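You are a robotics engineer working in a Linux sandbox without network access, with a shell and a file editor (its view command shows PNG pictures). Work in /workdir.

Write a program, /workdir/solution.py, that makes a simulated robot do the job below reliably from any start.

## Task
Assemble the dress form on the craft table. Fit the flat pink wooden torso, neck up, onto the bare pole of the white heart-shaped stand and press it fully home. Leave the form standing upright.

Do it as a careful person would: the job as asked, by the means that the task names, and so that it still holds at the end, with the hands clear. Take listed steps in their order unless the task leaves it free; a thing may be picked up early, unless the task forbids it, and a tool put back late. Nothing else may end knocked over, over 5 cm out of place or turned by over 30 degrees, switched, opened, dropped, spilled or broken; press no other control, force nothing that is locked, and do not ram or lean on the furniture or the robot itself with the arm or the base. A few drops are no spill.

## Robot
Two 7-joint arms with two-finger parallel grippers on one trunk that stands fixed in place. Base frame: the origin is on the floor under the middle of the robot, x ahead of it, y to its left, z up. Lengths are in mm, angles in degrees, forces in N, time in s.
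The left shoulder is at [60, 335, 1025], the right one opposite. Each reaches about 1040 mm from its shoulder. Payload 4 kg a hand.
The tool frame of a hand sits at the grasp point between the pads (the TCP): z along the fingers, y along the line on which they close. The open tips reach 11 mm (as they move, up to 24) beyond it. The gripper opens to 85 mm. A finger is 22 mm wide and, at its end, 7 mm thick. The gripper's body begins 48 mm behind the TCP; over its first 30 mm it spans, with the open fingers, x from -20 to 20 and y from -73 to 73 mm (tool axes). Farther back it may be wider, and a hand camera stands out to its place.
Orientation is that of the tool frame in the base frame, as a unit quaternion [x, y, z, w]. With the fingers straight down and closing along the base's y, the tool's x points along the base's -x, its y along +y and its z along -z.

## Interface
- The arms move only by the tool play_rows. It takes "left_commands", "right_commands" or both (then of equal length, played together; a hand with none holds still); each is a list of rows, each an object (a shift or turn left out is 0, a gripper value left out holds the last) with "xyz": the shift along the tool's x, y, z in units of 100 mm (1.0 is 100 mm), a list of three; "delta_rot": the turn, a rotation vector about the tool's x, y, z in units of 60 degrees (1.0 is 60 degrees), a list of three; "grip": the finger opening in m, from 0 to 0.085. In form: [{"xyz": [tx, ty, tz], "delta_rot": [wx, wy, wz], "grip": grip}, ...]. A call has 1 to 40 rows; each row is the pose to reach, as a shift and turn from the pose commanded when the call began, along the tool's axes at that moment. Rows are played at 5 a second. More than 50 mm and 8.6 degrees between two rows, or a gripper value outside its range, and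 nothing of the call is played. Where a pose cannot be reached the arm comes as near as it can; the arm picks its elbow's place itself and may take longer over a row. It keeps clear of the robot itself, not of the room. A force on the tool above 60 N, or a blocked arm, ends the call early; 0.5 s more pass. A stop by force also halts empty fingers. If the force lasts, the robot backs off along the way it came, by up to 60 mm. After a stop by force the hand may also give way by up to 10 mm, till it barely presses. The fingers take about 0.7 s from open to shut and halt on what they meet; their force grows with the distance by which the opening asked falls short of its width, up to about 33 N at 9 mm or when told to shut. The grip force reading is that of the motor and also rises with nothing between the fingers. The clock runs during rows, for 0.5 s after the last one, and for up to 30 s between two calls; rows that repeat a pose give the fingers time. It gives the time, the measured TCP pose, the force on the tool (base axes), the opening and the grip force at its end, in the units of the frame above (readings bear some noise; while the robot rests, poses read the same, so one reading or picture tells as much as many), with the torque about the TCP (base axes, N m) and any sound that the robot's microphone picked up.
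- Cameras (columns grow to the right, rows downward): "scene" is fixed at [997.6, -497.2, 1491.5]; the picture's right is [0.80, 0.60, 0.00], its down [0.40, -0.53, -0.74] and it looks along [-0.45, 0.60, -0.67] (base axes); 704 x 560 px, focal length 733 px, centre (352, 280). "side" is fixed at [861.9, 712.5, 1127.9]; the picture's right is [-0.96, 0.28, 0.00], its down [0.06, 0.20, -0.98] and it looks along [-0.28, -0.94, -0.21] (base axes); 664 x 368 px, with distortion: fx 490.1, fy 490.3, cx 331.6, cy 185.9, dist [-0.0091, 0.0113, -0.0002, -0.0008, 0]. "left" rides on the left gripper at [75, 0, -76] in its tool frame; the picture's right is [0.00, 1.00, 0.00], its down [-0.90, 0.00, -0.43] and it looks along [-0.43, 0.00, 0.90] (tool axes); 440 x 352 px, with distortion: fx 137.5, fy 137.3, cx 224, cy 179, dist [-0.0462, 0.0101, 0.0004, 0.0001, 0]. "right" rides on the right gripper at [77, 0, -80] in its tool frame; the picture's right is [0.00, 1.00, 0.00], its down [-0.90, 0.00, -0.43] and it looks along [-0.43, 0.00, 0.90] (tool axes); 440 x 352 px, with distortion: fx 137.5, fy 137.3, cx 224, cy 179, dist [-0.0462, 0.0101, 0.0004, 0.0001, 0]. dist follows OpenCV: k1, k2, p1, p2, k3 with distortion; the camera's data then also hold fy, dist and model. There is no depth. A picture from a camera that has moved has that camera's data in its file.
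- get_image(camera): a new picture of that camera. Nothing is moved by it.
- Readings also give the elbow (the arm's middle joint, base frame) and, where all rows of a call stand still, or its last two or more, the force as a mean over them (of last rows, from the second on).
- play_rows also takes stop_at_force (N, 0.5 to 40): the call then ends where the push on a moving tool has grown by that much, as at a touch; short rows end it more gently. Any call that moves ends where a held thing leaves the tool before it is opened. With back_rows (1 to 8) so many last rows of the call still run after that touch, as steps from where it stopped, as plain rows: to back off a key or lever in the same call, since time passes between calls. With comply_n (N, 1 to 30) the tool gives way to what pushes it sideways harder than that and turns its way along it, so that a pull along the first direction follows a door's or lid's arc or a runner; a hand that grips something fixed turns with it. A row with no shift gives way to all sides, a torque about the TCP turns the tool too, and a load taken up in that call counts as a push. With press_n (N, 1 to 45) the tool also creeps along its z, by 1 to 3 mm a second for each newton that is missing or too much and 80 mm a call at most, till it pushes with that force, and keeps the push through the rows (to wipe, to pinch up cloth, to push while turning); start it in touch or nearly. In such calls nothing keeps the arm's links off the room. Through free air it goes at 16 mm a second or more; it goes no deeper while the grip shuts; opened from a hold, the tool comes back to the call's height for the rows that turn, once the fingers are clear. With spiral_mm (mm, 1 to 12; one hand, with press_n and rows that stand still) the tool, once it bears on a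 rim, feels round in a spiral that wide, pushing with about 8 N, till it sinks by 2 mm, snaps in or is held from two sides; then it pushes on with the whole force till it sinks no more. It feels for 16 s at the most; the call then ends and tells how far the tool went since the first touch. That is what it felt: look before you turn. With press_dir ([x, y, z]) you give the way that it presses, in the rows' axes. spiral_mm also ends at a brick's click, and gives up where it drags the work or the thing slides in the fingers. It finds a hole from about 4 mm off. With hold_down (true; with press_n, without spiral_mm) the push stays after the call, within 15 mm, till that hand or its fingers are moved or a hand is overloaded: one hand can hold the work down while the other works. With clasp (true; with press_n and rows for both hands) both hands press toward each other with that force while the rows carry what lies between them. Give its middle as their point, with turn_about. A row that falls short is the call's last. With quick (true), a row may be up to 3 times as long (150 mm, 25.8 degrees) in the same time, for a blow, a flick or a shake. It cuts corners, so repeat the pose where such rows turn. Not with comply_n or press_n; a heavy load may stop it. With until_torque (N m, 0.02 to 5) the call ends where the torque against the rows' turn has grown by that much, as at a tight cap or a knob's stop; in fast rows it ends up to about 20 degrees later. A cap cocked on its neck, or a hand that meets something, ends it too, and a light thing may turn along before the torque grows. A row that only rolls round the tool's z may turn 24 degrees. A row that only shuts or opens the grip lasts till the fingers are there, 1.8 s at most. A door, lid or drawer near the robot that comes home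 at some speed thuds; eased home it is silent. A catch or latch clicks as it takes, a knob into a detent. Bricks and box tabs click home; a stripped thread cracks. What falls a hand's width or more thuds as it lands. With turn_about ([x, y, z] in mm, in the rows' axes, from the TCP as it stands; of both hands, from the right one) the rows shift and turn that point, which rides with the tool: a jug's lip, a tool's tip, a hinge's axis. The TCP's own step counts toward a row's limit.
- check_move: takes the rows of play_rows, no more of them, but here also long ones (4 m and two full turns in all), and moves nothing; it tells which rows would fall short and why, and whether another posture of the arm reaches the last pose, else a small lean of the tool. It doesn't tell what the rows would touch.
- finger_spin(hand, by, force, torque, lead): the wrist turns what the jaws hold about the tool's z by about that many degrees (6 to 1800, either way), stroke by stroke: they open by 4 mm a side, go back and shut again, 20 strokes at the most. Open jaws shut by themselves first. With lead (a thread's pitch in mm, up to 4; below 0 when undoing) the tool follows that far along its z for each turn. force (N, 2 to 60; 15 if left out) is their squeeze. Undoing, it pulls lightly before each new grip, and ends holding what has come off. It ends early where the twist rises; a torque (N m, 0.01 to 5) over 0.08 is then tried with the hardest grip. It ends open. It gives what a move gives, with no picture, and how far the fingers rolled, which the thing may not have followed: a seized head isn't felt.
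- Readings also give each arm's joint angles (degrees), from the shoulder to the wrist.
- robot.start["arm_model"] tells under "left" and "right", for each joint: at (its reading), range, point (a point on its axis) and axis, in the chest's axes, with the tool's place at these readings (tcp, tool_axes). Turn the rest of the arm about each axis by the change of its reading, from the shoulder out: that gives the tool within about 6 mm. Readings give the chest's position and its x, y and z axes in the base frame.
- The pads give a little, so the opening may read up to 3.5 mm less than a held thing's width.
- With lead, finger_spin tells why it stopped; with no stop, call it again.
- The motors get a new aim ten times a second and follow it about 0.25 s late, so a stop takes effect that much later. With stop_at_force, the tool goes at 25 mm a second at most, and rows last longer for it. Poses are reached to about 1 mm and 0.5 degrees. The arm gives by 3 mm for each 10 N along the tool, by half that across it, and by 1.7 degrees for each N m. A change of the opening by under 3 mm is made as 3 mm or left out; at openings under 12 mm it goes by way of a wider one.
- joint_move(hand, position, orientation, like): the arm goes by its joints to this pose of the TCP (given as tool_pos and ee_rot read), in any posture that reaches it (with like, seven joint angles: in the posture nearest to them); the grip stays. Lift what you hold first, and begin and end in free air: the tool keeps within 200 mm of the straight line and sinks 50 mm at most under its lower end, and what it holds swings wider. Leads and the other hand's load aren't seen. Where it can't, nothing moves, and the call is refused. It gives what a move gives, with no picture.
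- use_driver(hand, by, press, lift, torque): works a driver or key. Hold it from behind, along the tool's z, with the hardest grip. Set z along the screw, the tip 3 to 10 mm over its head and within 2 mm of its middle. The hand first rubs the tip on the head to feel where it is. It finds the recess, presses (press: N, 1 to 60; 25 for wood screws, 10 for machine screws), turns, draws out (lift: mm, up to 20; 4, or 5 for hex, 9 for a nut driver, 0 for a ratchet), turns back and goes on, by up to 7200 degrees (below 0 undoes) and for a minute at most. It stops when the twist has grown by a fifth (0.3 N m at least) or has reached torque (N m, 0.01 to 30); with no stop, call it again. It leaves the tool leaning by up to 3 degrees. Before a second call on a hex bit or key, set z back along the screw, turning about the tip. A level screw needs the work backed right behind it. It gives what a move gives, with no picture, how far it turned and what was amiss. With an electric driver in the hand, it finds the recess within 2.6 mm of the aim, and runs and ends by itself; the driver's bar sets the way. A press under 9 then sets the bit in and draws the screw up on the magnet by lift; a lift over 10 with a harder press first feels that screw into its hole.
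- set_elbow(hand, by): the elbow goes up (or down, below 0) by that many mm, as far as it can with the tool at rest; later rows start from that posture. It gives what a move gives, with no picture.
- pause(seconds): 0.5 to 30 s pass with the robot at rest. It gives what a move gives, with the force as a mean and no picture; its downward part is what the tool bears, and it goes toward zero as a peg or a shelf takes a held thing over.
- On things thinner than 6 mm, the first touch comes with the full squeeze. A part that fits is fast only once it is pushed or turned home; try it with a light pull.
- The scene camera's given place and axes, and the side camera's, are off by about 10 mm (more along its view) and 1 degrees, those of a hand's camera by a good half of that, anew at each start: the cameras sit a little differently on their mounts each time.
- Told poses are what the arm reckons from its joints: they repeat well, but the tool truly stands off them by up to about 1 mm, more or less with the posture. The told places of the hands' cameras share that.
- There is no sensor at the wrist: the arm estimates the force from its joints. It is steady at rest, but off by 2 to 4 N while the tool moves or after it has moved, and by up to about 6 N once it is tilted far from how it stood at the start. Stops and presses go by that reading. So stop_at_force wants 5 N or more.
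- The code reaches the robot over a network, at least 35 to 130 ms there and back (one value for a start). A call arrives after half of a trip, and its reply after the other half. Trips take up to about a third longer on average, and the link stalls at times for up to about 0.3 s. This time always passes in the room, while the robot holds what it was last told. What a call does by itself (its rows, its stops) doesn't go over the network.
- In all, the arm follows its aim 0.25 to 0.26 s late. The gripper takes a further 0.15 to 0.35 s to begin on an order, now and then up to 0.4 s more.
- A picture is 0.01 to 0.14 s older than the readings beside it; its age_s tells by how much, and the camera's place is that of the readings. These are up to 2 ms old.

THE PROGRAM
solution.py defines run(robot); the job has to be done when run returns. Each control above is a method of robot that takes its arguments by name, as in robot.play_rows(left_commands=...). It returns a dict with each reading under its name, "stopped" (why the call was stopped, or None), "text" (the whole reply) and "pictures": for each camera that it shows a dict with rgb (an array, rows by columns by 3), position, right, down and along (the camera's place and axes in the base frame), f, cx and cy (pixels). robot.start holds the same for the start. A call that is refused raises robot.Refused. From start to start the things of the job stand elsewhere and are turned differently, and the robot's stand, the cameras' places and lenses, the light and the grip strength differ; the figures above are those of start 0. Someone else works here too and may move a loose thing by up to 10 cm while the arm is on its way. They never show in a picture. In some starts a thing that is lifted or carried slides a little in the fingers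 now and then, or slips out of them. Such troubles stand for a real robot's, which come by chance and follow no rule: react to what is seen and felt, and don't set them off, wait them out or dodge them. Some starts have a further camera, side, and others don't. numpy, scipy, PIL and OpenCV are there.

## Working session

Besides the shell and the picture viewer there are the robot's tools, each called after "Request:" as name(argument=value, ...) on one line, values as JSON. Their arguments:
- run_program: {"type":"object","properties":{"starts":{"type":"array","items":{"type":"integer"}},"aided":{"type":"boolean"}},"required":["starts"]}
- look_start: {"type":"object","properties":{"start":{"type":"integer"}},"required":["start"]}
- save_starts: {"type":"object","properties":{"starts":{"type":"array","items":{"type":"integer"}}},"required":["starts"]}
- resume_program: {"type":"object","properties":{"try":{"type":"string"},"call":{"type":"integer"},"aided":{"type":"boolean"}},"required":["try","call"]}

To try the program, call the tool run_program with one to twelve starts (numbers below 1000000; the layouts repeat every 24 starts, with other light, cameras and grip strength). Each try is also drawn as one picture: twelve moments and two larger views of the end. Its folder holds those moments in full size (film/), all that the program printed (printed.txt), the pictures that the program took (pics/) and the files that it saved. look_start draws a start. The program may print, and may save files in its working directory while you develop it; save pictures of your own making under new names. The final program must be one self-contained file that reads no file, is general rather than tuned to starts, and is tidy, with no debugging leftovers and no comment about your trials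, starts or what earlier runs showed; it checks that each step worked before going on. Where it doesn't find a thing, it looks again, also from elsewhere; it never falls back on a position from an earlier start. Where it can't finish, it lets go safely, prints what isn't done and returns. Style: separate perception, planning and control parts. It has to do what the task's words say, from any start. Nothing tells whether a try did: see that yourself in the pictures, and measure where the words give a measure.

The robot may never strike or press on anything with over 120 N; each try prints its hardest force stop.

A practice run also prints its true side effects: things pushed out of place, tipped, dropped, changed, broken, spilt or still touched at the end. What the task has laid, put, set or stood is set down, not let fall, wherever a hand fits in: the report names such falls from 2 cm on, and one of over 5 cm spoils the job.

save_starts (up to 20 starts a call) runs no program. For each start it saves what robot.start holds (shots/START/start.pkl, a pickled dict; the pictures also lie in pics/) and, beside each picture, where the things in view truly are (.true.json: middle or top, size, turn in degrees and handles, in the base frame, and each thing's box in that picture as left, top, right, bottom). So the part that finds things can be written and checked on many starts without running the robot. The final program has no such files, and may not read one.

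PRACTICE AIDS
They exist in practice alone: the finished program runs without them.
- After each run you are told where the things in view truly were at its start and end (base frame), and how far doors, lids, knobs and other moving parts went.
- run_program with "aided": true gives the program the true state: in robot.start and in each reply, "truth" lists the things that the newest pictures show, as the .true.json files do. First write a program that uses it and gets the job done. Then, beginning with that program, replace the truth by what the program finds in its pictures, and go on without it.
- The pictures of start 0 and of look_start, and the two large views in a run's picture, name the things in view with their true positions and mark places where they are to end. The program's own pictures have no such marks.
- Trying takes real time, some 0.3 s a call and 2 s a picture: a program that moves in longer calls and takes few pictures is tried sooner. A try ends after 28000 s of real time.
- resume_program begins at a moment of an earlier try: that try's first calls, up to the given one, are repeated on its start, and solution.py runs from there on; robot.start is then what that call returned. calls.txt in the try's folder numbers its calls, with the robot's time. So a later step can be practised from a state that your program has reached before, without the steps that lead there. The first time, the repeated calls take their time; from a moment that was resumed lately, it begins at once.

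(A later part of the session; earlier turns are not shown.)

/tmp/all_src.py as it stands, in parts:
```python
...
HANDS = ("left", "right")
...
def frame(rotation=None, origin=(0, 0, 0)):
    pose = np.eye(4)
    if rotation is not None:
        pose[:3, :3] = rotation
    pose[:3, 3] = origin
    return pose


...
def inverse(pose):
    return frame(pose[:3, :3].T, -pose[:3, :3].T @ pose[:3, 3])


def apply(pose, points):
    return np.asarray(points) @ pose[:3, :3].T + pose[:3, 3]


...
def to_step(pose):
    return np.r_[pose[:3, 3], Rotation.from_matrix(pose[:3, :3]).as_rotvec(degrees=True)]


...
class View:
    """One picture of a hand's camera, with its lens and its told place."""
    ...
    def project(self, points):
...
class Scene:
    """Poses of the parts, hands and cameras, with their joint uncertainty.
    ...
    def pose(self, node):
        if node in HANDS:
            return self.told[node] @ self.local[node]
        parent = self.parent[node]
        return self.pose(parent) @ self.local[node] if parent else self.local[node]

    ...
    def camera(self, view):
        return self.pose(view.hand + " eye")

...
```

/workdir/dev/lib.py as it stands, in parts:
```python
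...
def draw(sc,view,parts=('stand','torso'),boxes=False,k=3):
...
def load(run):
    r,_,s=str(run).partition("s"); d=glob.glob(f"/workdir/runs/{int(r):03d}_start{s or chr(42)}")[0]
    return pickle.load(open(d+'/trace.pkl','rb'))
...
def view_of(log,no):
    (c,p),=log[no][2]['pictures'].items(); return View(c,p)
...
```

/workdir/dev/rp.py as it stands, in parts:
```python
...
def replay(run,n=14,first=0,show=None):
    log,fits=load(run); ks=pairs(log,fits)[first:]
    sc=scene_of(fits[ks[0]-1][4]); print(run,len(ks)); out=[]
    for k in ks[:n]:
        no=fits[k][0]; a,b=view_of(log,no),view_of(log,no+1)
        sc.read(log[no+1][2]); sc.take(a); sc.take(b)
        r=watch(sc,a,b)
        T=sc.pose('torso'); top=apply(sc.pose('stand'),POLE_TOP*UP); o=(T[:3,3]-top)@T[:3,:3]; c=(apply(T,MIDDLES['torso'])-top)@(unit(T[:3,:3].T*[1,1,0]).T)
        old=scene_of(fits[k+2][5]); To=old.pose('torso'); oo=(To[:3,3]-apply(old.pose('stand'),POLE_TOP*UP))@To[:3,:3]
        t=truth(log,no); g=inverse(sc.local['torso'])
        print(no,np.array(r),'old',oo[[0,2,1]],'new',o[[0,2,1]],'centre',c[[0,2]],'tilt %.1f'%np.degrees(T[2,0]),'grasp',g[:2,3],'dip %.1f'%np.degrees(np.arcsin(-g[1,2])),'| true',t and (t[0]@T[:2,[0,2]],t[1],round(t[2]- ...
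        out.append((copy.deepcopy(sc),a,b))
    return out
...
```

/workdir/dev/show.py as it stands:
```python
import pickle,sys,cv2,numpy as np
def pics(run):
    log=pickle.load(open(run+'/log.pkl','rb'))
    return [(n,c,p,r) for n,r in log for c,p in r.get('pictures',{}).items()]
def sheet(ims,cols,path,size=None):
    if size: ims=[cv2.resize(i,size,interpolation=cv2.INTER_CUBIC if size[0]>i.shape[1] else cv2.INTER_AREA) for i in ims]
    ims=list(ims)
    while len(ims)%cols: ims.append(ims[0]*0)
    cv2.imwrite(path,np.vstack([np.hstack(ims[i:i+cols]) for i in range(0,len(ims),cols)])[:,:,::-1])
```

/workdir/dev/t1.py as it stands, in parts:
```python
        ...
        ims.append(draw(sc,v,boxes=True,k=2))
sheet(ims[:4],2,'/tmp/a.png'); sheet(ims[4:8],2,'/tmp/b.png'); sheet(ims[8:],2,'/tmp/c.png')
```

```bash
cd /workdir/dev; sed -i "s/sc.read(log\[no+1\]\[2\]); sc.take/sc.gap=dict(fits[k][4]['gap']); sc.take/" rp.py; python rp.py 19s4 19s1 19s2 | sed 's/array//; s/np.float64//'
```

```text
19s4 38
40 [0.84 0.86 0.85 0.96] old [-0.95  0.51 23.26] new [-0.18  0.55 23.08] centre [-0.46  1.14] tilt 0.2 grasp [-3.79 67.45] dip 26.2 | true (([1.11, 0.77]), 0, (0.1)) [-0.   -0.09  0.04]
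43 [0.82 0.95 0.89 0.98] old [-0.32  0.3   4.46] new [1.2  0.31 4.61] centre [1.25 0.76] tilt -0.0 grasp [-3.17 67.2 ] dip 26.5 | true (([2.52, 0.62]), 0, (0.4)) [ 0.04 -0.14 -0.09]
48 [0.84 0.92 0.85 0.92] old [-0.21  0.21  2.95] new [1.37 0.21 3.34] centre [1.83 0.65] tilt -0.4 grasp [-3.34 67.41] dip 26.5 | true (([3.3 , 1.25]), 1, (0.5)) [ 0.03 -0.19 -0.1 ]
53 [0.84 0.9  0.93 0.94] old [-0.35  1.35  3.46] new [1.28 1.26 4.04] centre [2.45 1.22] tilt -1.1 grasp [-3.14 67.5 ] dip 26.5 | true (([4.07, 1.88]), 1, (-0.2)) [ 0.02 -0.12 -0.02]
58 [0.81 0.9  0.91 0.92] old [-0.45  0.52  4.12] new [1.41 0.6  4.68] centre [2.69 1.02] tilt -1.2 grasp [-3.2  67.23] dip 26.3 | true (([4.05, 1.92]), 1, (0.0)) [-0.05 -0.11 -0.05]
63 [0.81 0.9  0.83 0.92] old [0.19 1.01 3.46] new [2.08 1.04 4.09] centre [3.25 1.51] tilt -1.1 grasp [-3.38 67.46] dip 26.4 | true (([4.05, 1.92]), 1, (0.6)) [-0.03 -0.1  -0.01]
68 [0.82 0.92 0.91 0.94] old [0.39 0.39 3.52] new [2.35 0.49 4.16] centre [3.45 0.94] tilt -1.1 grasp [-3.18 66.98] dip 26.4 | true (([4.69, 1.16]), 1, (0.5)) [-0.05 -0.06  0.03]
73 [0.82 0.87 0.91 0.92] old [-0.44  0.28  2.78] new [1.65 0.44 3.38] centre [2.42 0.81] tilt -0.7 grasp [-2.96 67.32] dip 26.7 | true (([4.07, 1.89]), 1, (0.2)) [ 0.1  -0.14  0.01]
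78 [0.84 0.92 0.88 0.9 ] old [-0.01  1.45  3.77] new [2.05 1.49 4.42] centre [3.87 1.45] tilt -1.7 grasp [-3.14 67.06] dip 26.3 | true (([5.47, 1.75]), 2, (0.1)) [ 0.02 -0.08  0.05]
83 [0.82 0.92 0.86 0.94] old [-1.13  0.42  3.78] new [1.11 0.55 4.46] centre [2.35 0.8 ] tilt -1.2 grasp [-2.99 67.08] dip 26.5 | true (([4.05, 1.91]), 2, (0.0)) [-0.02 -0.07  0.  ]
88 [0.81 0.92 0.86 0.94] old [-0.68  0.72  2.81] new [1.49 0.83 3.61] centre [2.62 1.14] tilt -1.1 grasp [-2.91 67.27] dip 26.6 | true (([4.05, 1.91]), 2, (-0.2)) [ 0.04 -0.12 -0.01]
93 [0.79 0.92 0.86 0.9 ] old [0.21 1.59 2.77] new [2.46 1.73 3.71] centre [4.28 2.13] tilt -1.7 grasp [-3.49 67.29] dip 26.4 | true (([5.46, 1.79]), 2, (-0.2)) [-0.05 -0.08 -0.02]
98 [0.82 0.88 0.89 0.92] old [-1.37  1.3   3.54] new [0.87 1.47 4.6 ] centre [2.59 1.39] tilt -1.6 grasp [-2.9  67.26] dip 26.5 | true (([4.05, 1.92]), 2, (-0.2)) [ 0.05 -0.09  0.05]
103 [0.81 0.93 0.91 0.92] old [0.98 0.35 3.29] new [3.25 0.45 4.33] centre [4.99 0.81] tilt -1.6 grasp [-3.02 66.99] dip 26.5 | true (([6.87, 1.66]), 2, (0.1)) [ 0.04 -0.09  0.06]
19s1 156
59 [0.89 0.94 0.92 1.  ] old [-1.31  0.23 26.49] new [ 0.22  0.5  26.18] centre [-0.57  0.84] tilt 0.6 grasp [-5.47 68.14] dip 24.0 | true (([-0.86,  0.64]), 0, (0.1)) [-0.26 -0.18 -0.44]
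62 [0.88 0.96 0.96 1.  ] old [-0.9  -0.91  6.04] new [ 0.88 -0.32  5.97] centre [ 1.93 -0.03] tilt -1.0 grasp [-5.48 67.84] dip 23.9 | true (([ 1.16, -0.33]), 1, (0.1)) [-0.2  -0.13 -0.4 ]
67 [0.86 1.   0.93 1.  ] old [-1.7   1.64  4.38] new [0.35 2.2  4.48] centre [1.65 2.01] tilt -1.2 grasp [-5.53 67.65] dip 23.9 | true (([1.33, 1.08]), 1, (0.4)) [-0.15 -0.13 -0.29]
72 [0.88 0.96 0.86 0.96] old [-1.05  0.62  4.07] new [1.1  1.1  4.31] centre [2.52 1.31] tilt -1.3 grasp [-5.73 68.39] dip 23.9 | true (([2.73, 0.92]), 1, (0.5)) [-0.11 -0.13 -0.28]
78 [0.9  0.94 0.94 0.96] old [-0.97  0.14  5.61] new [1.43 0.79 5.71] centre [3.27 1.1 ] tilt -1.7 grasp [-5.95 67.96] dip 23.9 | true (([2.73, 0.91]), 2, (-0.0)) [-0.05 -0.13 -0.3 ]
83 [0.87 0.93 0.94 0.96] old [-1.05 -0.01  4.6 ] new [1.33 0.62 4.8 ] centre [3.12 0.95] tilt -1.7 grasp [-5.93 67.95] dip 24.0 | true (([2.73, 0.91]), 2, (-0.2)) [-0.05 -0.09 -0.26]
88 [0.88 0.91 0.94 0.96] old [-1.09 -0.27  5.29] new [1.37 0.38 5.52] centre [3.11 0.69] tilt -1.6 grasp [-5.94 67.8 ] dip 24.0 | true (([3.35, 0.12]), 2, (0.0)) [-0.08 -0.07 -0.24]
93 [0.86 0.96 0.9  0.96] old [-0.52 -0.85  4.63] new [ 2.   -0.23  4.89] centre [3.84 0.13] tilt -1.7 grasp [-6.03 67.86] dip 23.9 | true (([ 3.97, -0.66]), 2, (0.6)) [-0.08 -0.08 -0.24]
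98 [0.91 0.99 0.95 0.96] old [-1.71 -0.65  5.15] new [0.77 0.03 5.23] centre [2.74 0.37] tilt -1.8 grasp [-6.01 67.75] dip 23.8 | true (([ 2.56, -0.51]), 2, (0.2)) [-0.07 -0.06 -0.21]
103 [0.9  0.94 0.91 0.96] old [-1.75 -0.23  5.22] new [0.8  0.45 5.23] centre [2.74 0.77] tilt -1.8 grasp [-6.14 67.84] dip 23.8 | true (([1.95, 0.28]), 2, (0.1)) [-0.05 -0.08 -0.21]
108 [0.89 0.96 0.9  0.96] old [-1.81  1.    5.08] new [0.65 1.73 5.06] centre [2.71 1.73] tilt -1.9 grasp [-6.28 67.89] dip 23.9 | true (([2.12, 1.69]), 2, (0.3)) [-0.03 -0.15 -0.21]
113 [0.91 0.94 0.92 0.96] old [-0.92 -0.35  5.19] new [1.49 0.32 5.03] centre [3.58 0.3 ] tilt -2.0 grasp [-6.16 67.83] dip 23.8 | true (([3.35, 0.11]), 2, (0.3)) [-0.09 -0.07 -0.23]
118 [0.91 0.94 0.91 0.96] old [-0.47 -0.13  5.25] new [1.95 0.66 4.93] centre [3.95 0.65] tilt -1.9 grasp [-6.28 68.25] dip 23.9 | true (([3.35, 0.11]), 2, (0.4)) [-0.05 -0.06 -0.19]
124 [0.88 0.99 0.94 0.96] old [-1.42 -0.36  4.73] new [1.05 0.42 4.38] centre [3.09 0.43] tilt -1.9 grasp [-6.07 67.81] dip 23.9 | true (([ 2.56, -0.5 ]), 2, (-0.1)) [-0.04 -0.06 -0.18]
19s2 37
99 [0.86 0.89 0.77 0.12] old [ 2.3  -0.81 27.13] new [ 2.68 -0.99 27.11] centre [-0.25 -1.73] tilt 2.0 grasp [-5.21 67.93] dip 26.4 | true (([0.52, 2.66]), 2, (-0.5)) [-0.02  0.28 -0.32]
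112 [0.8  0.95 0.83 0.94] old [-1.38  2.79 24.26] new [-0.83  2.84 24.11] centre [-0.12  3.23] tilt -0.5 grasp [-5.49 69.53] dip 26.3 | true (([-0.29,  2.07]), 1, (1.4)) [-0.22 -0.12 -0.41]
115 [0.88 0.97 0.88 0.94] old [-0.85 -1.01  6.86] new [-0.44 -1.15  7.06] centre [-0.45 -1.02] tilt 0.0 grasp [-5.59 69.43] dip 26.4 | true (([-0.1 , -1.53]), 0, (0.3)) [-0.07 -0.12 -0.41]
121 [0.88 0.95 0.85 0.92] old [-1.81 -0.15  4.65] new [-1.65 -0.16  5.25] centre [-0.95 -0.19] tilt -0.6 grasp [-5.59 69.98] dip 26.4 | true (([-0.1 , -1.53]), 1, (1.0)) [-0.13 -0.12 -0.29]
127 [0.88 0.94 0.94 0.95] old [-1.81 -1.71  5.17] new [-1.69 -1.64  6.21] centre [-1.56 -1.85] tilt -0.1 grasp [-5.63 69.98] dip 26.5 | true (([-1.7 , -2.73]), 0, (0.9)) [-0.08 -0.09 -0.29]
133 [0.84 0.97 0.88 0.97] old [-1.5  -1.07  5.72] new [-1.28 -1.19  6.98] centre [-1.37 -0.93] tilt 0.1 grasp [-5.52 69.87] dip 26.5 | true (([-0.9 , -2.13]), 0, (1.0)) [-0.13 -0.09 -0.18]
139 [0.82 0.95 0.86 0.88] old [-2.03 -1.68  5.38] new [-1.77 -1.74  6.83] centre [-1.93 -1.51] tilt 0.1 grasp [-5.46 70.1 ] dip 26.6 | true (([-0.9 , -2.13]), 0, (1.1)) [-0.1  -0.08 -0.16]
145 [0.81 0.94 0.92 0.9 ] old [-2.32 -1.26  5.47] new [-2.08 -1.29  7.  ] centre [-2.04 -1.56] tilt -0.0 grasp [-5.66 70.39] dip 26.6 | true (([-1.7 , -2.73]), 0, (0.9)) [-0.07 -0.09 -0.13]
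152 [0.82 0.94 0.92 0.91] old [ 1.41 -0.58  5.09] new [ 1.55 -0.56  6.54] centre [-1.23 -0.77] tilt 2.5 grasp [-4.97 71.6 ] dip 29.2 | true (([-0.1 , -1.53]), 2, (1.3)) [-0.05 -0.08 -0.2 ]
158 [0.84 0.94 0.89 0.93] old [-0.44 -2.44  6.52] new [-0.33 -2.21  7.79] centre [-0.55 -1.95] tilt 0.2 grasp [-5.03 71.35] dip 29.2 | true (([-0.31, -2.93]), 0, (1.0)) [-0.02 -0.04 -0.18]
164 [0.82 0.92 0.93 0.93] old [-1.37 -0.72  6.01] new [-1.25 -0.59  7.23] centre [-1.26 -0.72] tilt 0.0 grasp [-4.95 71.37] dip 29.2 | true (([-0.1 , -1.53]), 0, (0.5)) [-0.13 -0.05 -0.12]
170 [0.85 0.94 0.89 0.9 ] old [-2.13 -1.49  5.67] new [-2.05 -1.46  6.99] centre [-2.08 -1.58] tilt 0.0 grasp [-5.07 71.51] dip 29.2 | true (([-1.71, -2.72]), 0, (0.7)) [-0.07 -0.06 -0.15]
176 [0.83 0.95 0.9  0.91] old [-1.22 -0.    5.98] new [-1.15  0.32  7.1 ] centre [-1.15  0.22] tilt 0.0 grasp [-4.96 71.56] dip 29.2 | true (([-0.69, -0.73]), 0, (0.6)) [-0.05 -0.06 -0.13]
182 [0.84 0.89 0.93 0.9 ] old [-0.92 -1.39  6.21] new [-0.72 -1.26  7.27] centre [-0.86 -1.03] tilt 0.1 grasp [-5.15 71.55] dip 29.2 | true (([ 0.5 , -2.34]), 0, (0.4)) [ 0.01 -0.03 -0.14]
```

```bash
cd /workdir/dev; cat > v.py <<'E'
from rp import *
import io,contextlib
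ims=[]
for run,first in (('19s4',0),('19s1',0),('19s2',32)):
    out=replay(run,5,first)
    sc,a,b=out[-1]
    for v in (a,b):
        z=6; im=draw(sc,v,k=z)
        c=v.project(apply(inverse(sc.camera(v))@sc.pose('stand'),[0,0,95]))
        ims.append(cv2.getRectSubPix(im,(400 if v is a else 200,1000),tuple(((c+.5)*z).round()-.5)))
cv2.imwrite('/tmp/a.png',np.hstack(ims)[...,::-1])
E
python v.py | tail -5
```

```text
422 [0.86 0.97 0.9  0.9 ] old [-1.9  -0.32  5.31] new [-1.55 -0.57  6.48] centre [-1.42 -0.57] tilt -0.1 grasp [-8.1  68.42] dip 31.3 | true (array([-1.49, -1.33]), 0, np.float64(0.5)) [-0.22 -0.12 -0.24]
428 [0.89 0.97 0.94 0.92] old [-1.38 -1.27  6.23] new [-0.95 -1.35  7.44] centre [-1.29 -1.5 ] tilt 0.3 grasp [-7.98 68.49] dip 31.2 | true (array([-0.91, -2.13]), 1, np.float64(0.5)) [-0.13 -0.08 -0.26]
434 [0.88 0.97 0.88 0.94] old [-0.3  -0.49  6.2 ] new [ 0.09 -0.71  7.29] centre [-0.25 -0.87] tilt 0.3 grasp [-8.13 68.57] dip 31.3 | true (array([-0.11, -1.53]), 1, np.float64(0.5)) [-0.05 -0.04 -0.27]
440 [0.88 0.99 0.95 0.9 ] old [-1.99 -1.75  6.01] new [-1.58 -1.65  7.01] centre [-2.01 -1.8 ] tilt 0.4 grasp [-8.06 68.44] dip 31.3 | true (array([-1.72, -2.71]), 1, np.float64(0.8)) [-0.15 -0.08 -0.21]
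446 [0.87 0.96 0.87 0.94] old [-1.1   0.37 -7.76] new [-0.74  0.06 -6.73] centre [-0.71  0.1 ] tilt -0.0 grasp [-7.78 68.3 ] dip 31.4 | true (array([-0.7 , -0.73]), 0, np.float64(0.5)) [-0.09  0.09 -0.21]
```

View /tmp/a.png

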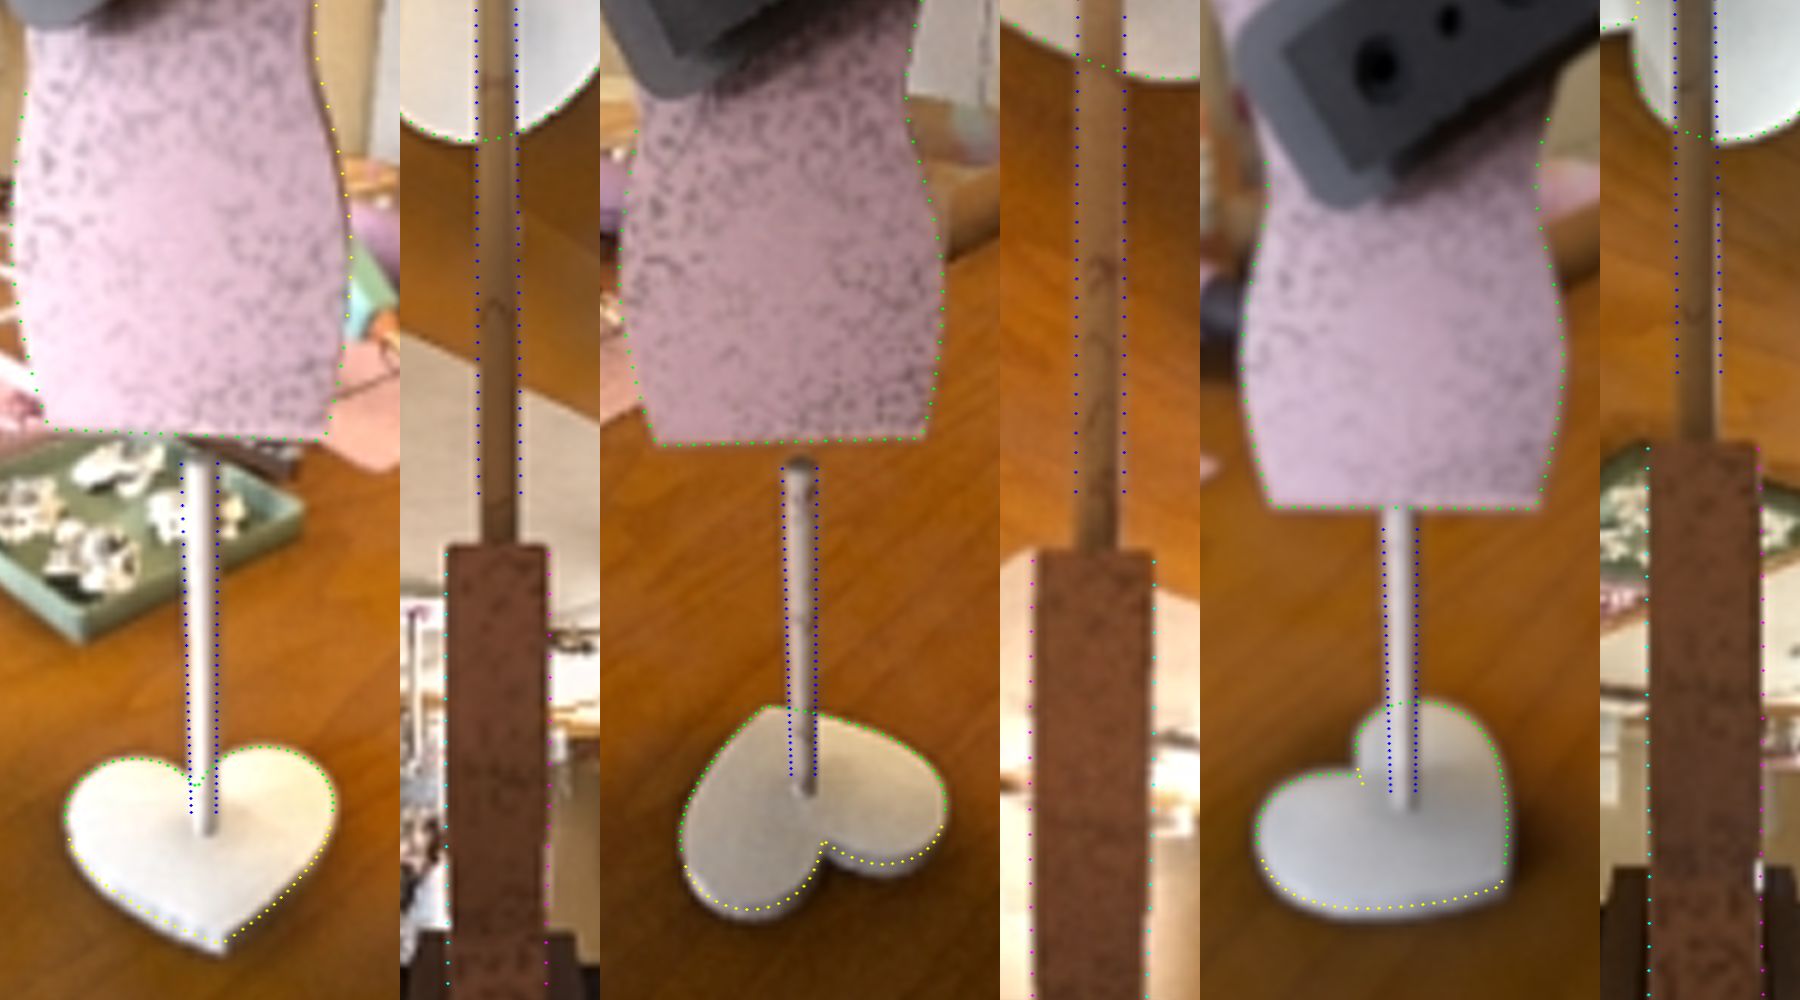

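```bash
cd /workdir/dev; grep -n -E "WATCH|MISS|hole-pole|#[0-9]+ t.* right|SETB|>>" ../runs/019_start2/printed.txt | awk -F: '$1>0' | tail -62 | cut -c1-150
```

```text
874:   #413 t503.8 play_ right x2 [817.6, -247.0, 931.1] F [-1.9, -0.7, 4.2] gap 12.0 31.2 q [-29, 56, -40, 82, -59, 13, -73]  
875:        hole-pole [-0.11 -0.17 -2.67] tilt 0.4
876:      MISS [-0.11 -0.17] aimed [-0.6 -0.5]
877:   #414 t505.4 play_ right x5 [818.5, -246.7, 939.5] F [-0.6, -0.6, -0.7] gap 12.0 31.2 q [-28, 55, -38, 82, -58, 15, -75]  
878:        hole-pole [0.67 0.1  5.71] tilt 0.3
887:      WATCH off [-1.4   0.26  6.68] in torso xz [-0.96 -1.02] grasp [-7.76 69.09] dip 31.2
888:   #417 t506.5 play_ right x2 [817.7, -246.8, 936.3] F [-0.9, -0.6, 1.0] gap 12.0 30.3 q [-28, 55, -39, 82, -59, 14, -74]  
889:   #418 t508.1 play_ right x5 [818.1, -247.7, 931.0] F [-1.9, 0.5, 1.6] gap 12.0 30.7 q [-29, 56, -40, 82, -59, 14, -73]  
890:        hole-pole [-0.12 -0.57 -2.58] tilt 0.2
891:   #419 t509.0 play_ right x2 [818.5, -247.6, 930.9] F [-1.8, -0.6, 5.1] gap 12.0 30.7 q [-28, 56, -38, 82, -58, 15, -74]  
892:        hole-pole [-0.1  -0.49 -2.72] tilt 0.1
893:      MISS [-0.1  -0.49] aimed [-0.8 -0.3]
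894:   #420 t510.6 play_ right x5 [818.1, -247.3, 938.5] F [-1.8, -0.4, -0.7] gap 12.0 31.2 q [-27, 54, -37, 81, -58, 16, -76]  
895:        hole-pole [-0.62 -0.22  4.87] tilt 0.2
904:      WATCH off [-1.69 -0.87  5.32] in torso xz [-1.9  -0.32] grasp [-7.83 69.6 ] dip 31.1
905:   #423 t511.7 play_ right x2 [817.0, -246.4, 936.6] F [-1.5, 0.2, 0.0] gap 12.0 30.2 q [-28, 55, -37, 82, -58, 16, -75]  
906:   #424 t513.2 play_ right x5 [817.3, -246.6, 931.0] F [-2.1, -0.7, -0.3] gap 12.0 31.0 q [-29, 56, -40, 83, -59, 13, -72]  
907:        hole-pole [-0.5  -0.11 -3.13] tilt 0.2
908:   #425 t514.2 play_ right x2 [817.4, -246.5, 930.9] F [-3.0, -0.9, 3.6] gap 12.0 31.2 q [-29, 56, -40, 83, -59, 13, -72]  
909:        hole-pole [-0.18 -0.07 -3.21] tilt 0.3
910:      MISS [-0.18 -0.07] aimed [-0.9  0.1]
911:   #426 t515.8 play_ right x5 [817.6, -246.6, 939.2] F [-1.8, -0.2, -0.4] gap 12.0 31.2 q [-28, 55, -38, 82, -59, 14, -74]  
912:        hole-pole [-0.14 -0.08  5.07] tilt 0.2
921:      WATCH off [-1.89  0.21  6.23] in torso xz [-1.38 -1.27] grasp [-7.66 69.74] dip 31.2
922:   #429 t516.9 play_ right x2 [818.0, -245.9, 936.6] F [-2.0, -0.6, 0.6] gap 12.0 30.3 q [-28, 55, -39, 82, -59, 14, -74]  
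923:   #430 t518.5 play_ right x5 [818.0, -246.9, 931.0] F [-1.7, -1.1, 0.8] gap 12.0 30.4 q [-29, 56, -40, 82, -59, 14, -73]  
924:        hole-pole [-0.38 -0.41 -3.34] tilt 0.2
925:   #431 t519.8 play_ right x4 [818.2, -246.6, 930.6] F [-2.1, -0.2, 3.3] gap 12.0 30.4 q [-29, 56, -40, 82, -59, 13, -72]  
926:        hole-pole [-0.05 -0.12 -3.72] tilt 0.3
927:      MISS [-0.05 -0.12] aimed [-0.9  0.2]
928:   #432 t521.4 play_ right x5 [819.0, -246.6, 939.2] F [-2.2, -0.6, -0.1] gap 12.0 30.8 q [-28, 55, -38, 82, -59, 15, -74]  
929:        hole-pole [ 0.62 -0.11  4.86] tilt 0.2
938:      WATCH off [-0.55  0.21  6.2 ] in torso xz [-0.3  -0.49] grasp [-7.89 69.73] dip 31.1
939:   #435 t522.5 play_ right x2 [817.7, -245.8, 936.9] F [-1.8, -0.3, -0.6] gap 12.0 30.8 q [-28, 55, -39, 82, -59, 14, -74]  
940:   #436 t524.0 play_ right x5 [817.1, -246.4, 931.6] F [-2.0, -0.9, 2.1] gap 12.0 31.4 q [-29, 56, -40, 82, -60, 14, -72]  
941:        hole-pole [-0.88  0.05 -2.76] tilt 0.1
942:   #437 t525.4 play_ right x4 [817.3, -246.5, 930.6] F [-1.9, -0.6, 3.9] gap 12.0 30.4 q [-29, 56, -40, 83, -60, 13, -72]  
943:        hole-pole [-0.6  -0.08 -3.75] tilt 0.2
944:      MISS [-0.6  -0.08] aimed [-0.9  0.3]
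945:   #438 t527.0 play_ right x5 [816.8, -246.5, 939.1] F [-1.4, -0.7, -0.7] gap 12.0 30.9 q [-28, 55, -38, 82, -59, 14, -74]  
946:        hole-pole [-1.12 -0.02  4.75] tilt 0.2
955:      WATCH off [-2.67  0.23  6.  ] in torso xz [-1.99 -1.75] grasp [-7.88 69.54] dip 31.2
956:   #441 t528.3 play_ right x3 [819.1, -247.8, 936.7] F [-2.0, -0.8, -0.1] gap 12.0 30.9 q [-27, 55, -36, 81, -58, 16, -75]  
957:   #442 t529.8 play_ right x5 [819.3, -248.2, 931.0] F [-0.5, -0.1, 1.7] gap 12.0 30.6 q [-28, 56, -37, 81, -59, 16, -74]  
958:        hole-pole [ 0.71 -1.4  -3.22] tilt 0.2
959:   #443 t531.2 play_ right x4 [819.2, -247.5, 928.3] F [-0.9, -0.6, 0.7] gap 12.0 30.6 q [-28, 56, -38, 82, -59, 14, -73]  
960:        hole-pole [ 0.7  -0.77 -5.91] tilt 0.2
961:   #444 t532.5 play_ right x4 [819.2, -247.3, 925.1] F [-1.2, -1.1, 1.2] gap 12.0 30.8 q [-28, 56, -38, 82, -59, 14, -73]  
962:        hole-pole [ 0.7  -0.57 -9.11] tilt 0.2
971:      WATCH off [-0.71 -0.95 -7.75] in torso xz [-1.1   0.37] grasp [-7.55 69.43] dip 31.1
972:>> press ['right', 20.0] t532.5
973:   #447 t535.1 play_ right x9 [818.5, -247.8, 919.6] F [-1.9, -0.8, 8.2] gap 12.0 30.7 q [-29, 58, -41, 82, -60, 12, -70]  
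974:        hole-pole [  0.5   -1.36 -14.47] tilt 0.1
975:   #448 t536.5 play_ right x4 [818.5, -247.7, 918.5] F [-1.9, 0.1, 11.1] gap 12.0 31.0 q [-30, 58, -42, 83, -60, 12, -70] snap 
976:        hole-pole [  0.99  -1.15 -15.51] tilt 0.4
977:   #449 t537.8 play_ right x4 [818.1, -247.4, 918.7] F [0.2, -0.9, 3.0] gap 12.0 30.9 q [-29, 58, -40, 82, -60, 12, -70]  
978:        hole-pole [ -0.01  -0.99 -15.38] tilt 0.1
979:   #450 t539.4 play_ right x2 [817.6, -247.3, 918.1] F [-1.9, -0.8, 0.4] gap 48.3 0.0 q [-29, 58, -41, 83, -60, 12, -70]  
980:   #451 t541.5 play_ right x8 [769.5, -282.8, 954.4] F [-1.5, -0.3, 0.5] gap 48.3 0.1 q [-37, 51, -43, 91, -61, 14, -69]  
981:>> inspect [] t541.5
990:>> withdraw [] t541.5
992:   #455 t546.0 play_ right x8 [707.6, -327.9, 1040.5] F [-0.6, 0.4, 0.6] gap 48.3 0.0 q [-45, 36, -40, 96, -57, 28, -79]  
```

```bash
cd /workdir/dev; cat > v.py <<'E'
from lib import *
for run in ('19s2','19s1'):
    log,fits=load(run); sc=Scene(log[0][2]); last=log[0][2]; n=0
    print(run, to_step(sc.mount['right']),to_step(sc.mount['left']))
    for i,(name,kw,rep) in enumerate(log[:135]):
        if name in('play_rows','joint_move') and not isinstance(rep,str): last=rep; lk=kw
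        if name=='get_image':
            v=view_of(log,i); h=v.hand
            T=frame(Rotation.from_quat(last[h+'_ee_rot']).as_matrix(),last[h+'_tool_pos']); U=v.told@inverse(sc.mount[h])
            print(i,h,'moved' if h+'_commands' in lk else '     ','%.2f'%(rep.get('t',0)-last['t']),U[:3,3]-T[:3,3],to_step(inverse(T)@U), rep['pictures'][h].get('age_s'))
print(rep.keys(), [ (k,v) for k,v in log[3][2].items() if k not in('pictures','truth')])
E
python v.py | cut -c1-600
```

```text
19s2 [ 78.44  -0.64 -79.26 -19.91 -20.    88.39] [ 75.9   -1.3  -80.5  -19.99 -20.06  88.43]
3 left moved -2.70 [ 0.4   0.11 -0.6 ] [-0.03  0.15  0.71 -0.06  0.06 -0.06] 0.123
6 right moved -7.20 [-0.44  0.05  0.95] [-0.1   0.1  -1.04 -0.04 -0.05  0.06] 0.109
13 left moved -23.40 [ 1.97 -2.98  0.12] [ 1.96  2.96  0.39 -0.04  0.04 -0.01] 0.133
16 left moved -24.70 [ 1.88 -3.04  0.23] [ 1.9   3.02  0.27 -0.07  0.04 -0.07] 0.134
22 left moved -34.80 [ 1.49 -2.94  0.7 ] [ 1.78  2.75  0.76 -0.    0.13 -0.07] 0.118
26 right moved -40.90 [-0.35  0.47  0.4 ] [ 0.06  0.51 -0.49 -0.03 -0.03 -0.  ] 0.112
32 left moved -51.30 [ 1.66 -3.08 -0.07] [ 1.6   3.08  0.51  0.03  0.04 -0.09] 0.128
35 left moved -52.70 [ 2.01 -2.75  0.09] [ 1.97  2.74  0.44 -0.11  0.06 -0.1 ] 0.119
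43 left moved -66.00 [ 1.97 -2.65  0.72] [ 2.1   2.42  1.09 -0.06  0.09 -0.03] 0.117
47 right moved -72.90 [-0.07  0.18  0.6 ] [-0.26  0.18 -0.54 -0.12 -0.05 -0.02] 0.108
53 left moved -83.20 [ 1.84 -2.74 -0.02] [ 1.78  2.73  0.5  -0.01  0.07 -0.13] 0.134
56 left moved -84.50 [ 2.   -2.72  0.2 ] [ 1.99  2.71  0.32  0.02  0.16 -0.15] 0.135
62 left moved -94.50 [ 1.86 -2.92  0.7 ] [ 2.03  2.7   1.02 -0.01  0.06 -0.03] 0.119
66 right moved -102.00 [-0.17 -0.1   0.69] [-0.19 -0.08 -0.69 -0.07 -0.01  0.01] 0.098
72 left moved -112.30 [ 2.12 -2.43  0.42] [ 2.18  2.41  0.15 -0.01  0.13 -0.  ] 0.133
75 left moved -113.60 [ 2.04 -3.26 -0.  ] [ 1.97  3.26  0.52  0.    0.07 -0.04] 0.121
83 left moved -123.70 [ 1.52 -2.97  0.21] [ 2.21  2.49  0.38 -0.03  0.03 -0.13] 0.113
86 right moved -125.00 [-3.04 -0.49 -1.39] [-2.01  1.39 -2.33 -0.07 -0.02  0.01] 0.106
91 left moved -131.70 [ 1.27 -3.07  0.11] [ 1.97  2.65  0.41 -0.1   0.05 -0.12] 0.136
94 left moved -135.60 [ 2.02 -3.01  0.91] [ 2.19  2.9   0.9   0.06  0.05 -0.14] 0.129
99 left moved -143.80 [-0.03 -2.96  1.16] [ 1.9   1.8   1.8  -0.12  0.13  0.  ] 0.129
100 right       -143.80 [-1.69 -0.17  1.21] [-0.5   0.87 -1.83 -0.01 -0.05 -0.04] 0.121
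102 left       -145.80 [-0.05 -2.97  1.26] [ 1.99  1.81  1.77  0.04  0.06 -0.07] 0.127
103 right moved -145.80 [-1.63 -0.15  1.13] [-0.37  0.86 -1.75 -0.12 -0.04 -0.04] 0.119
107 left moved -151.30 [ 1.76 -2.9   1.03] [ 2.38  2.45  0.94 -0.06  0.04 -0.05] 0.135
112 left moved -154.90 [ 0.34 -2.97  1.47] [ 2.27  1.5   1.92  0.    0.13 -0.04] 0.121
113 right       -154.90 [-1.74 -0.04  1.16] [-0.38  1.01 -1.79 -0.13 -0.06 -0.04] 0.113
115 left       -156.60 [ 0.24 -3.03  1.49] [ 2.28  1.62  1.9  -0.12  0.04  0.02] 0.129
116 right moved -156.60 [-1.3  -0.05  1.19] [-0.58  0.73 -1.49 -0.08 -0.03 -0.09] 0.111
121 left       -162.00 [ 0.23 -3.02  1.38] [ 2.18  1.63  1.93 -0.13  0.03  0.02] 0.103
122 right moved -162.00 [-2.08  0.09  1.12] [-0.26  1.31 -1.95  0.02 -0.03 -0.  ] 0.119
127 left       -167.20 [ 0.22 -3.02  1.38] [ 2.18  1.63  1.92 -0.13  0.03  0.02] 0.107
128 right moved -167.20 [-1.56 -0.18  0.94] [-0.24  0.77 -1.64 -0.07 -0.02  0.03] 0.11
133 left       -172.60 [ 0.22 -3.02  1.38] [ 2.18  1.63  1.92 -0.13  0.03  0.02] 0.105
134 right moved -172.60 [-1.6  -0.03  0.95] [-0.27  0.93 -1.59 -0.01 -0.02 -0.02] 0.097
19s1 [ 77.1   -0.85 -79.7  -20.1  -20.01  88.39] [ 76.04  -0.16 -80.15 -20.07 -19.99  88.45]
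3 left moved -3.00 [ 0.4   0.05 -0.1 ] [-0.29  0.09  0.28 -0.02  0.   -0.05] 0.04
6 right moved -7.50 [-0.12 -0.23 -0.03] [ 0.14 -0.22 -0.04  0.11 -0.03  0.06] 0.036
13 left moved -24.20 [ 2.04 -0.12  0.26] [2.   0.12 0.46 0.12 0.12 0.06] 0.024
16 left moved -25.70 [ 1.85 -0.54  0.18] [1.8  0.52 0.47 0.1  0.22 0.05] 0.021
22 left moved -36.10 [ 2.01 -0.64  0.77] [2.01 0.41 0.93 0.16 0.1  0.03] 0.036
26 right moved -41.90 [-0.16  0.26 -0.04] [ 0.14  0.28 -0.03  0.02 -0.05  0.09] 0.016
32 left moved -52.20 [ 2.4  -0.56  0.13] [2.3  0.55 0.7  0.1  0.15 0.11] 0.028
35 left moved -53.60 [ 1.93 -0.25  0.23] [1.89 0.23 0.43 0.05 0.11 0.03] 0.025
43 left moved -64.40 [ 1.88 -0.49  0.25] [ 1.91 -0.02  0.43  0.09  0.16 -0.  ] 0.018
46 right moved -65.70 [-0.27 -0.87 -1.03] [ 0.35  1.03 -0.85  0.26  0.19 -0.08] 0.04
51 left moved -72.60 [ 2.23 -0.25  0.02] [ 2.09 -0.33  0.75  0.07  0.11  0.11] 0.028
54 left moved -76.30 [ 2.14 -0.09  0.86] [2.12 0.04 0.9  0.08 0.14 0.01] 0.017
59 left moved -86.40 [ 1.46 -0.7   1.22] [ 1.63 -0.72  0.95  0.04  0.02  0.11] 0.029
60 right       -86.40 [-0.91 -0.3  -0.08] [ 0.43  0.32 -0.8   0.17  0.01 -0.03] 0.026
62 left       -88.50 [ 1.53 -0.46  1.3 ] [ 1.66 -0.92  0.79  0.    0.12  0.08] 0.031
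63 right moved -88.50 [-0.78 -0.55 -0.12] [ 0.51  0.04 -0.81  0.14 -0.05 -0.04] 0.027
67 left       -93.00 [ 1.62 -0.46  1.4 ] [ 1.77 -0.99  0.81 -0.    0.12  0.08] 0.046
68 right moved -93.00 [-0.85 -0.72 -0.14] [ 0.6  -0.04 -0.95  0.17 -0.1   0.02] 0.033
72 left       -97.30 [ 1.62 -0.46  1.2 ] [ 1.59 -0.99  0.88 -0.    0.12  0.08] 0.042
73 right moved -97.30 [-0.81 -0.25  0.64] [-0.24  0.3  -0.99  0.1  -0.04 -0.08] 0.015
78 left       -102.80 [ 1.62 -0.47  1.3 ] [ 1.68 -0.99  0.85 -0.01  0.12  0.08] 0.043
79 right moved -102.80 [-0.82 -0.57  0.05] [ 0.38  0.06 -0.92  0.18 -0.07  0.02] 0.04
83 left       -107.10 [ 1.62 -0.47  1.3 ] [ 1.68 -0.99  0.85 -0.01  0.12  0.08] 0.035
84 right moved -107.10 [-0.62 -0.16 -0.06] [ 0.31  0.26 -0.5   0.15 -0.12 -0.  ] 0.032
88 left       -111.40 [ 1.62 -0.46  1.3 ] [ 1.68 -0.99  0.85 -0.    0.12  0.08] 0.041
89 right moved -111.40 [-0.9  -0.4  -0.23] [ 0.62  0.24 -0.76  0.1  -0.17  0.04] 0.015
93 left       -115.70 [ 1.62 -0.46  1.3 ] [ 1.68 -0.99  0.85 -0.    0.12  0.08] 0.034
94 right moved -115.70 [-0.8  -0.49 -0.14] [ 0.53  0.11 -0.78  0.18 -0.07  0.04] 0.021
98 left       -120.00 [ 1.62 -0.46  1.4 ] [ 1.77 -0.99  0.81 -0.    0.12  0.08] 0.04
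99 right moved -120.00 [-0.66 -0.14 -0.01] [ 0.27  0.29 -0.54  0.04 -0.08 -0.02] 0.027
103 left       -124.30 [ 1.62 -0.47  1.3 ] [ 1.68 -0.99  0.84 -0.01  0.12  0.07] 0.046
104 right moved -124.30 [-0.77 -0.35  0.02] [ 0.34  0.19 -0.75  0.05 -0.09 -0.03] 0.043
108 left       -128.60 [ 1.61 -0.47  1.3 ] [ 1.68 -0.98  0.84 -0.01  0.12  0.07] 0.029
109 right moved -128.60 [-0.93 -0.23 -0.03] [ 0.41  0.39 -0.77  0.09  0.02 -0.04] 0.025
113 left       -132.90 [ 1.62 -0.46  1.3 ] [ 1.68 -1.    0.85 -0.    0.12  0.07] 0.035
114 right moved -132.90 [-0.72 -0.54 -0.11] [ 0.5   0.02 -0.77  0.11  0.01 -0.05] 0.031
118 left       -137.20 [ 1.62 -0.46  1.3 ] [ 1.68 -0.99  0.85 -0.    0.12  0.08] 0.017
119 right moved -137.20 [-0.89 -0.45  0.73] [-0.23  0.2  -1.2   0.2  -0.07  0.03] 0.014
124 left       -142.70 [ 1.62 -0.46  1.3 ] [ 1.68 -0.99  0.85 -0.    0.12  0.08] 0.028
125 right moved -142.70 [-0.74 -0.24 -0.  ] [ 0.32  0.27 -0.65  0.12 -0.09 -0.06] 0.025
129 left       -147.20 [ 1.62 -0.46  1.3 ] [ 1.68 -1.    0.85 -0.    0.12  0.07] 0.033
130 right moved -147.20 [-0.65 -0.93 -0.16] [ 0.61 -0.33 -0.91  0.24  0.02  0.06] 0.02
134 left       -151.50 [ 1.62 -0.46  1.3 ] [ 1.68 -0.99  0.85 -0.    0.12  0.08] 0.016
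dict_keys(['stopped', 'text', 'taken', 'truth', 'pictures']) [('stopped', None), ('text', 'taken'), ('taken', '')]
```

```bash
cd /workdir/dev; cat > v.py <<'E'
from lib import *
for run in ('18','19s1','19s2','19s3','19s4'):
    log,fits=load(run); last=log[0][2]; D={h:[] for h in HANDS}
    for i,(name,kw,rep) in enumerate(log):
        if name in('play_rows','joint_move') and not isinstance(rep,str): last=rep
        if name in('get_image','start'):
          for h in HANDS:
            if h not in rep['pictures']: continue
            v=View(h,rep['pictures'][h])
            T=frame(Rotation.from_quat(last[h+'_ee_rot']).as_matrix(),last[h+'_tool_pos'])
            D[h].append((T,v.told,i))
    for h in HANDS:
        keep=[0]+[k for k in range(1,len(D[h])) if np.abs(to_step(inverse(D[h][k-1][0])@D[h][k][0])).max()>8]
        A=np.vstack([np.hstack([D[h][k][0][:3,:3],np.eye(3)]) for k in keep]); b=np.concatenate([D[h][k][1][:3,3]-D[h][k][0][:3,3] for k in keep])
        x=np.linalg.lstsq(A,b,rcond=None)[0]; r=(b-A@x).reshape(-1,3)
        rot=np.array([to_step(inverse(D[h][k][0])@D[h][k][1])[3:] for k in keep])
        print(run,h,len(keep),x,'res',np.median(np.abs(r),0)*1.48,'rot',rot.mean(0),rot.std(0),'start',r[0])
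E
python v.py | cut -c1-600; cat /workdir/start0/pics/000_left.json
```

```text
18 left 7 [ 74.86  -0.03 -75.27   0.41  -1.21   0.71] res [0.09 0.17 0.13] rot [-19.96 -20.01  88.42] [0.03 0.03 0.03] start [ 0.1  -0.11  0.17]
18 right 7 [ 76.99   0.11 -79.78  -1.28  -0.68  -0.36] res [0.25 0.25 0.09] rot [-19.96 -19.99  88.41] [0.04 0.05 0.05] start [0.23 0.13 0.04]
19s1 left 53 [ 76.85   0.01 -79.94   1.    -0.2    0.3 ] res [0.2  0.21 0.18] rot [-19.89 -19.96  88.47] [0.07 0.05 0.05] start [-0.19  0.03 -0.09]
19s1 right 42 [ 76.86  -0.02 -80.05  -0.15  -0.79  -0.42] res [0.18 0.16 0.2 ] rot [-19.99 -20.08  88.36] [0.09 0.08 0.06] start [-0.09 -0.04  0.06]
19s2 left 39 [ 76.81  -0.   -79.87   0.77  -1.36   0.59] res [0.17 0.18 0.13] rot [-19.97 -19.97  88.38] [0.04 0.05 0.04] start [0.14 0.06 0.04]
19s2 right 15 [ 76.89  -0.08 -79.94  -1.3   -0.69  -0.61] res [0.12 0.16 0.08] rot [-19.99 -19.97  88.38] [0.04 0.07 0.05] start [-0.25  0.13 -0.07]
19s3 left 31 [ 76.81   0.03 -80.08   1.56  -0.55   0.38] res [0.21 0.2  0.16] rot [-19.98 -19.98  88.36] [0.05 0.06 0.04] start [-0.04 -0.08  0.34]
19s3 right 33 [ 76.97  -0.04 -79.92  -0.56  -1.27  -0.56] res [0.16 0.19 0.23] rot [-20.   -19.97  88.38] [0.05 0.06 0.04] start [-0.08 -0.14  0.04]
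19s4 left 10 [ 79.03   0.04 -78.88  -0.08   1.49   0.42] res [0.22 0.06 0.2 ] rot [-19.98 -20.02  88.26] [0.06 0.09 0.04] start [ 0.17 -0.03  0.16]
19s4 right 7 [ 76.94  -0.04 -80.04   1.51   0.02  -0.56] res [0.13 0.11 0.04] rot [-20.06 -19.87  88.35] [0.08 0.08 0.06] start [-0.07 -0.02  0.03]
{"position": [357.4, 157.4, 1164.2], "right": [0.0013, 1.0, 0.0017], "down": [0.902, -0.0019, 0.4319], "along": [0.4319, 0.001, -0.902], "f": 137.5, "cx": 224.0, "cy": 179.0, "fy": 137.3, "dist": [-0.0462, 0.0101, 0.0004, 0.0001, 0], "model": "radial", "age_s": 0.039}
```

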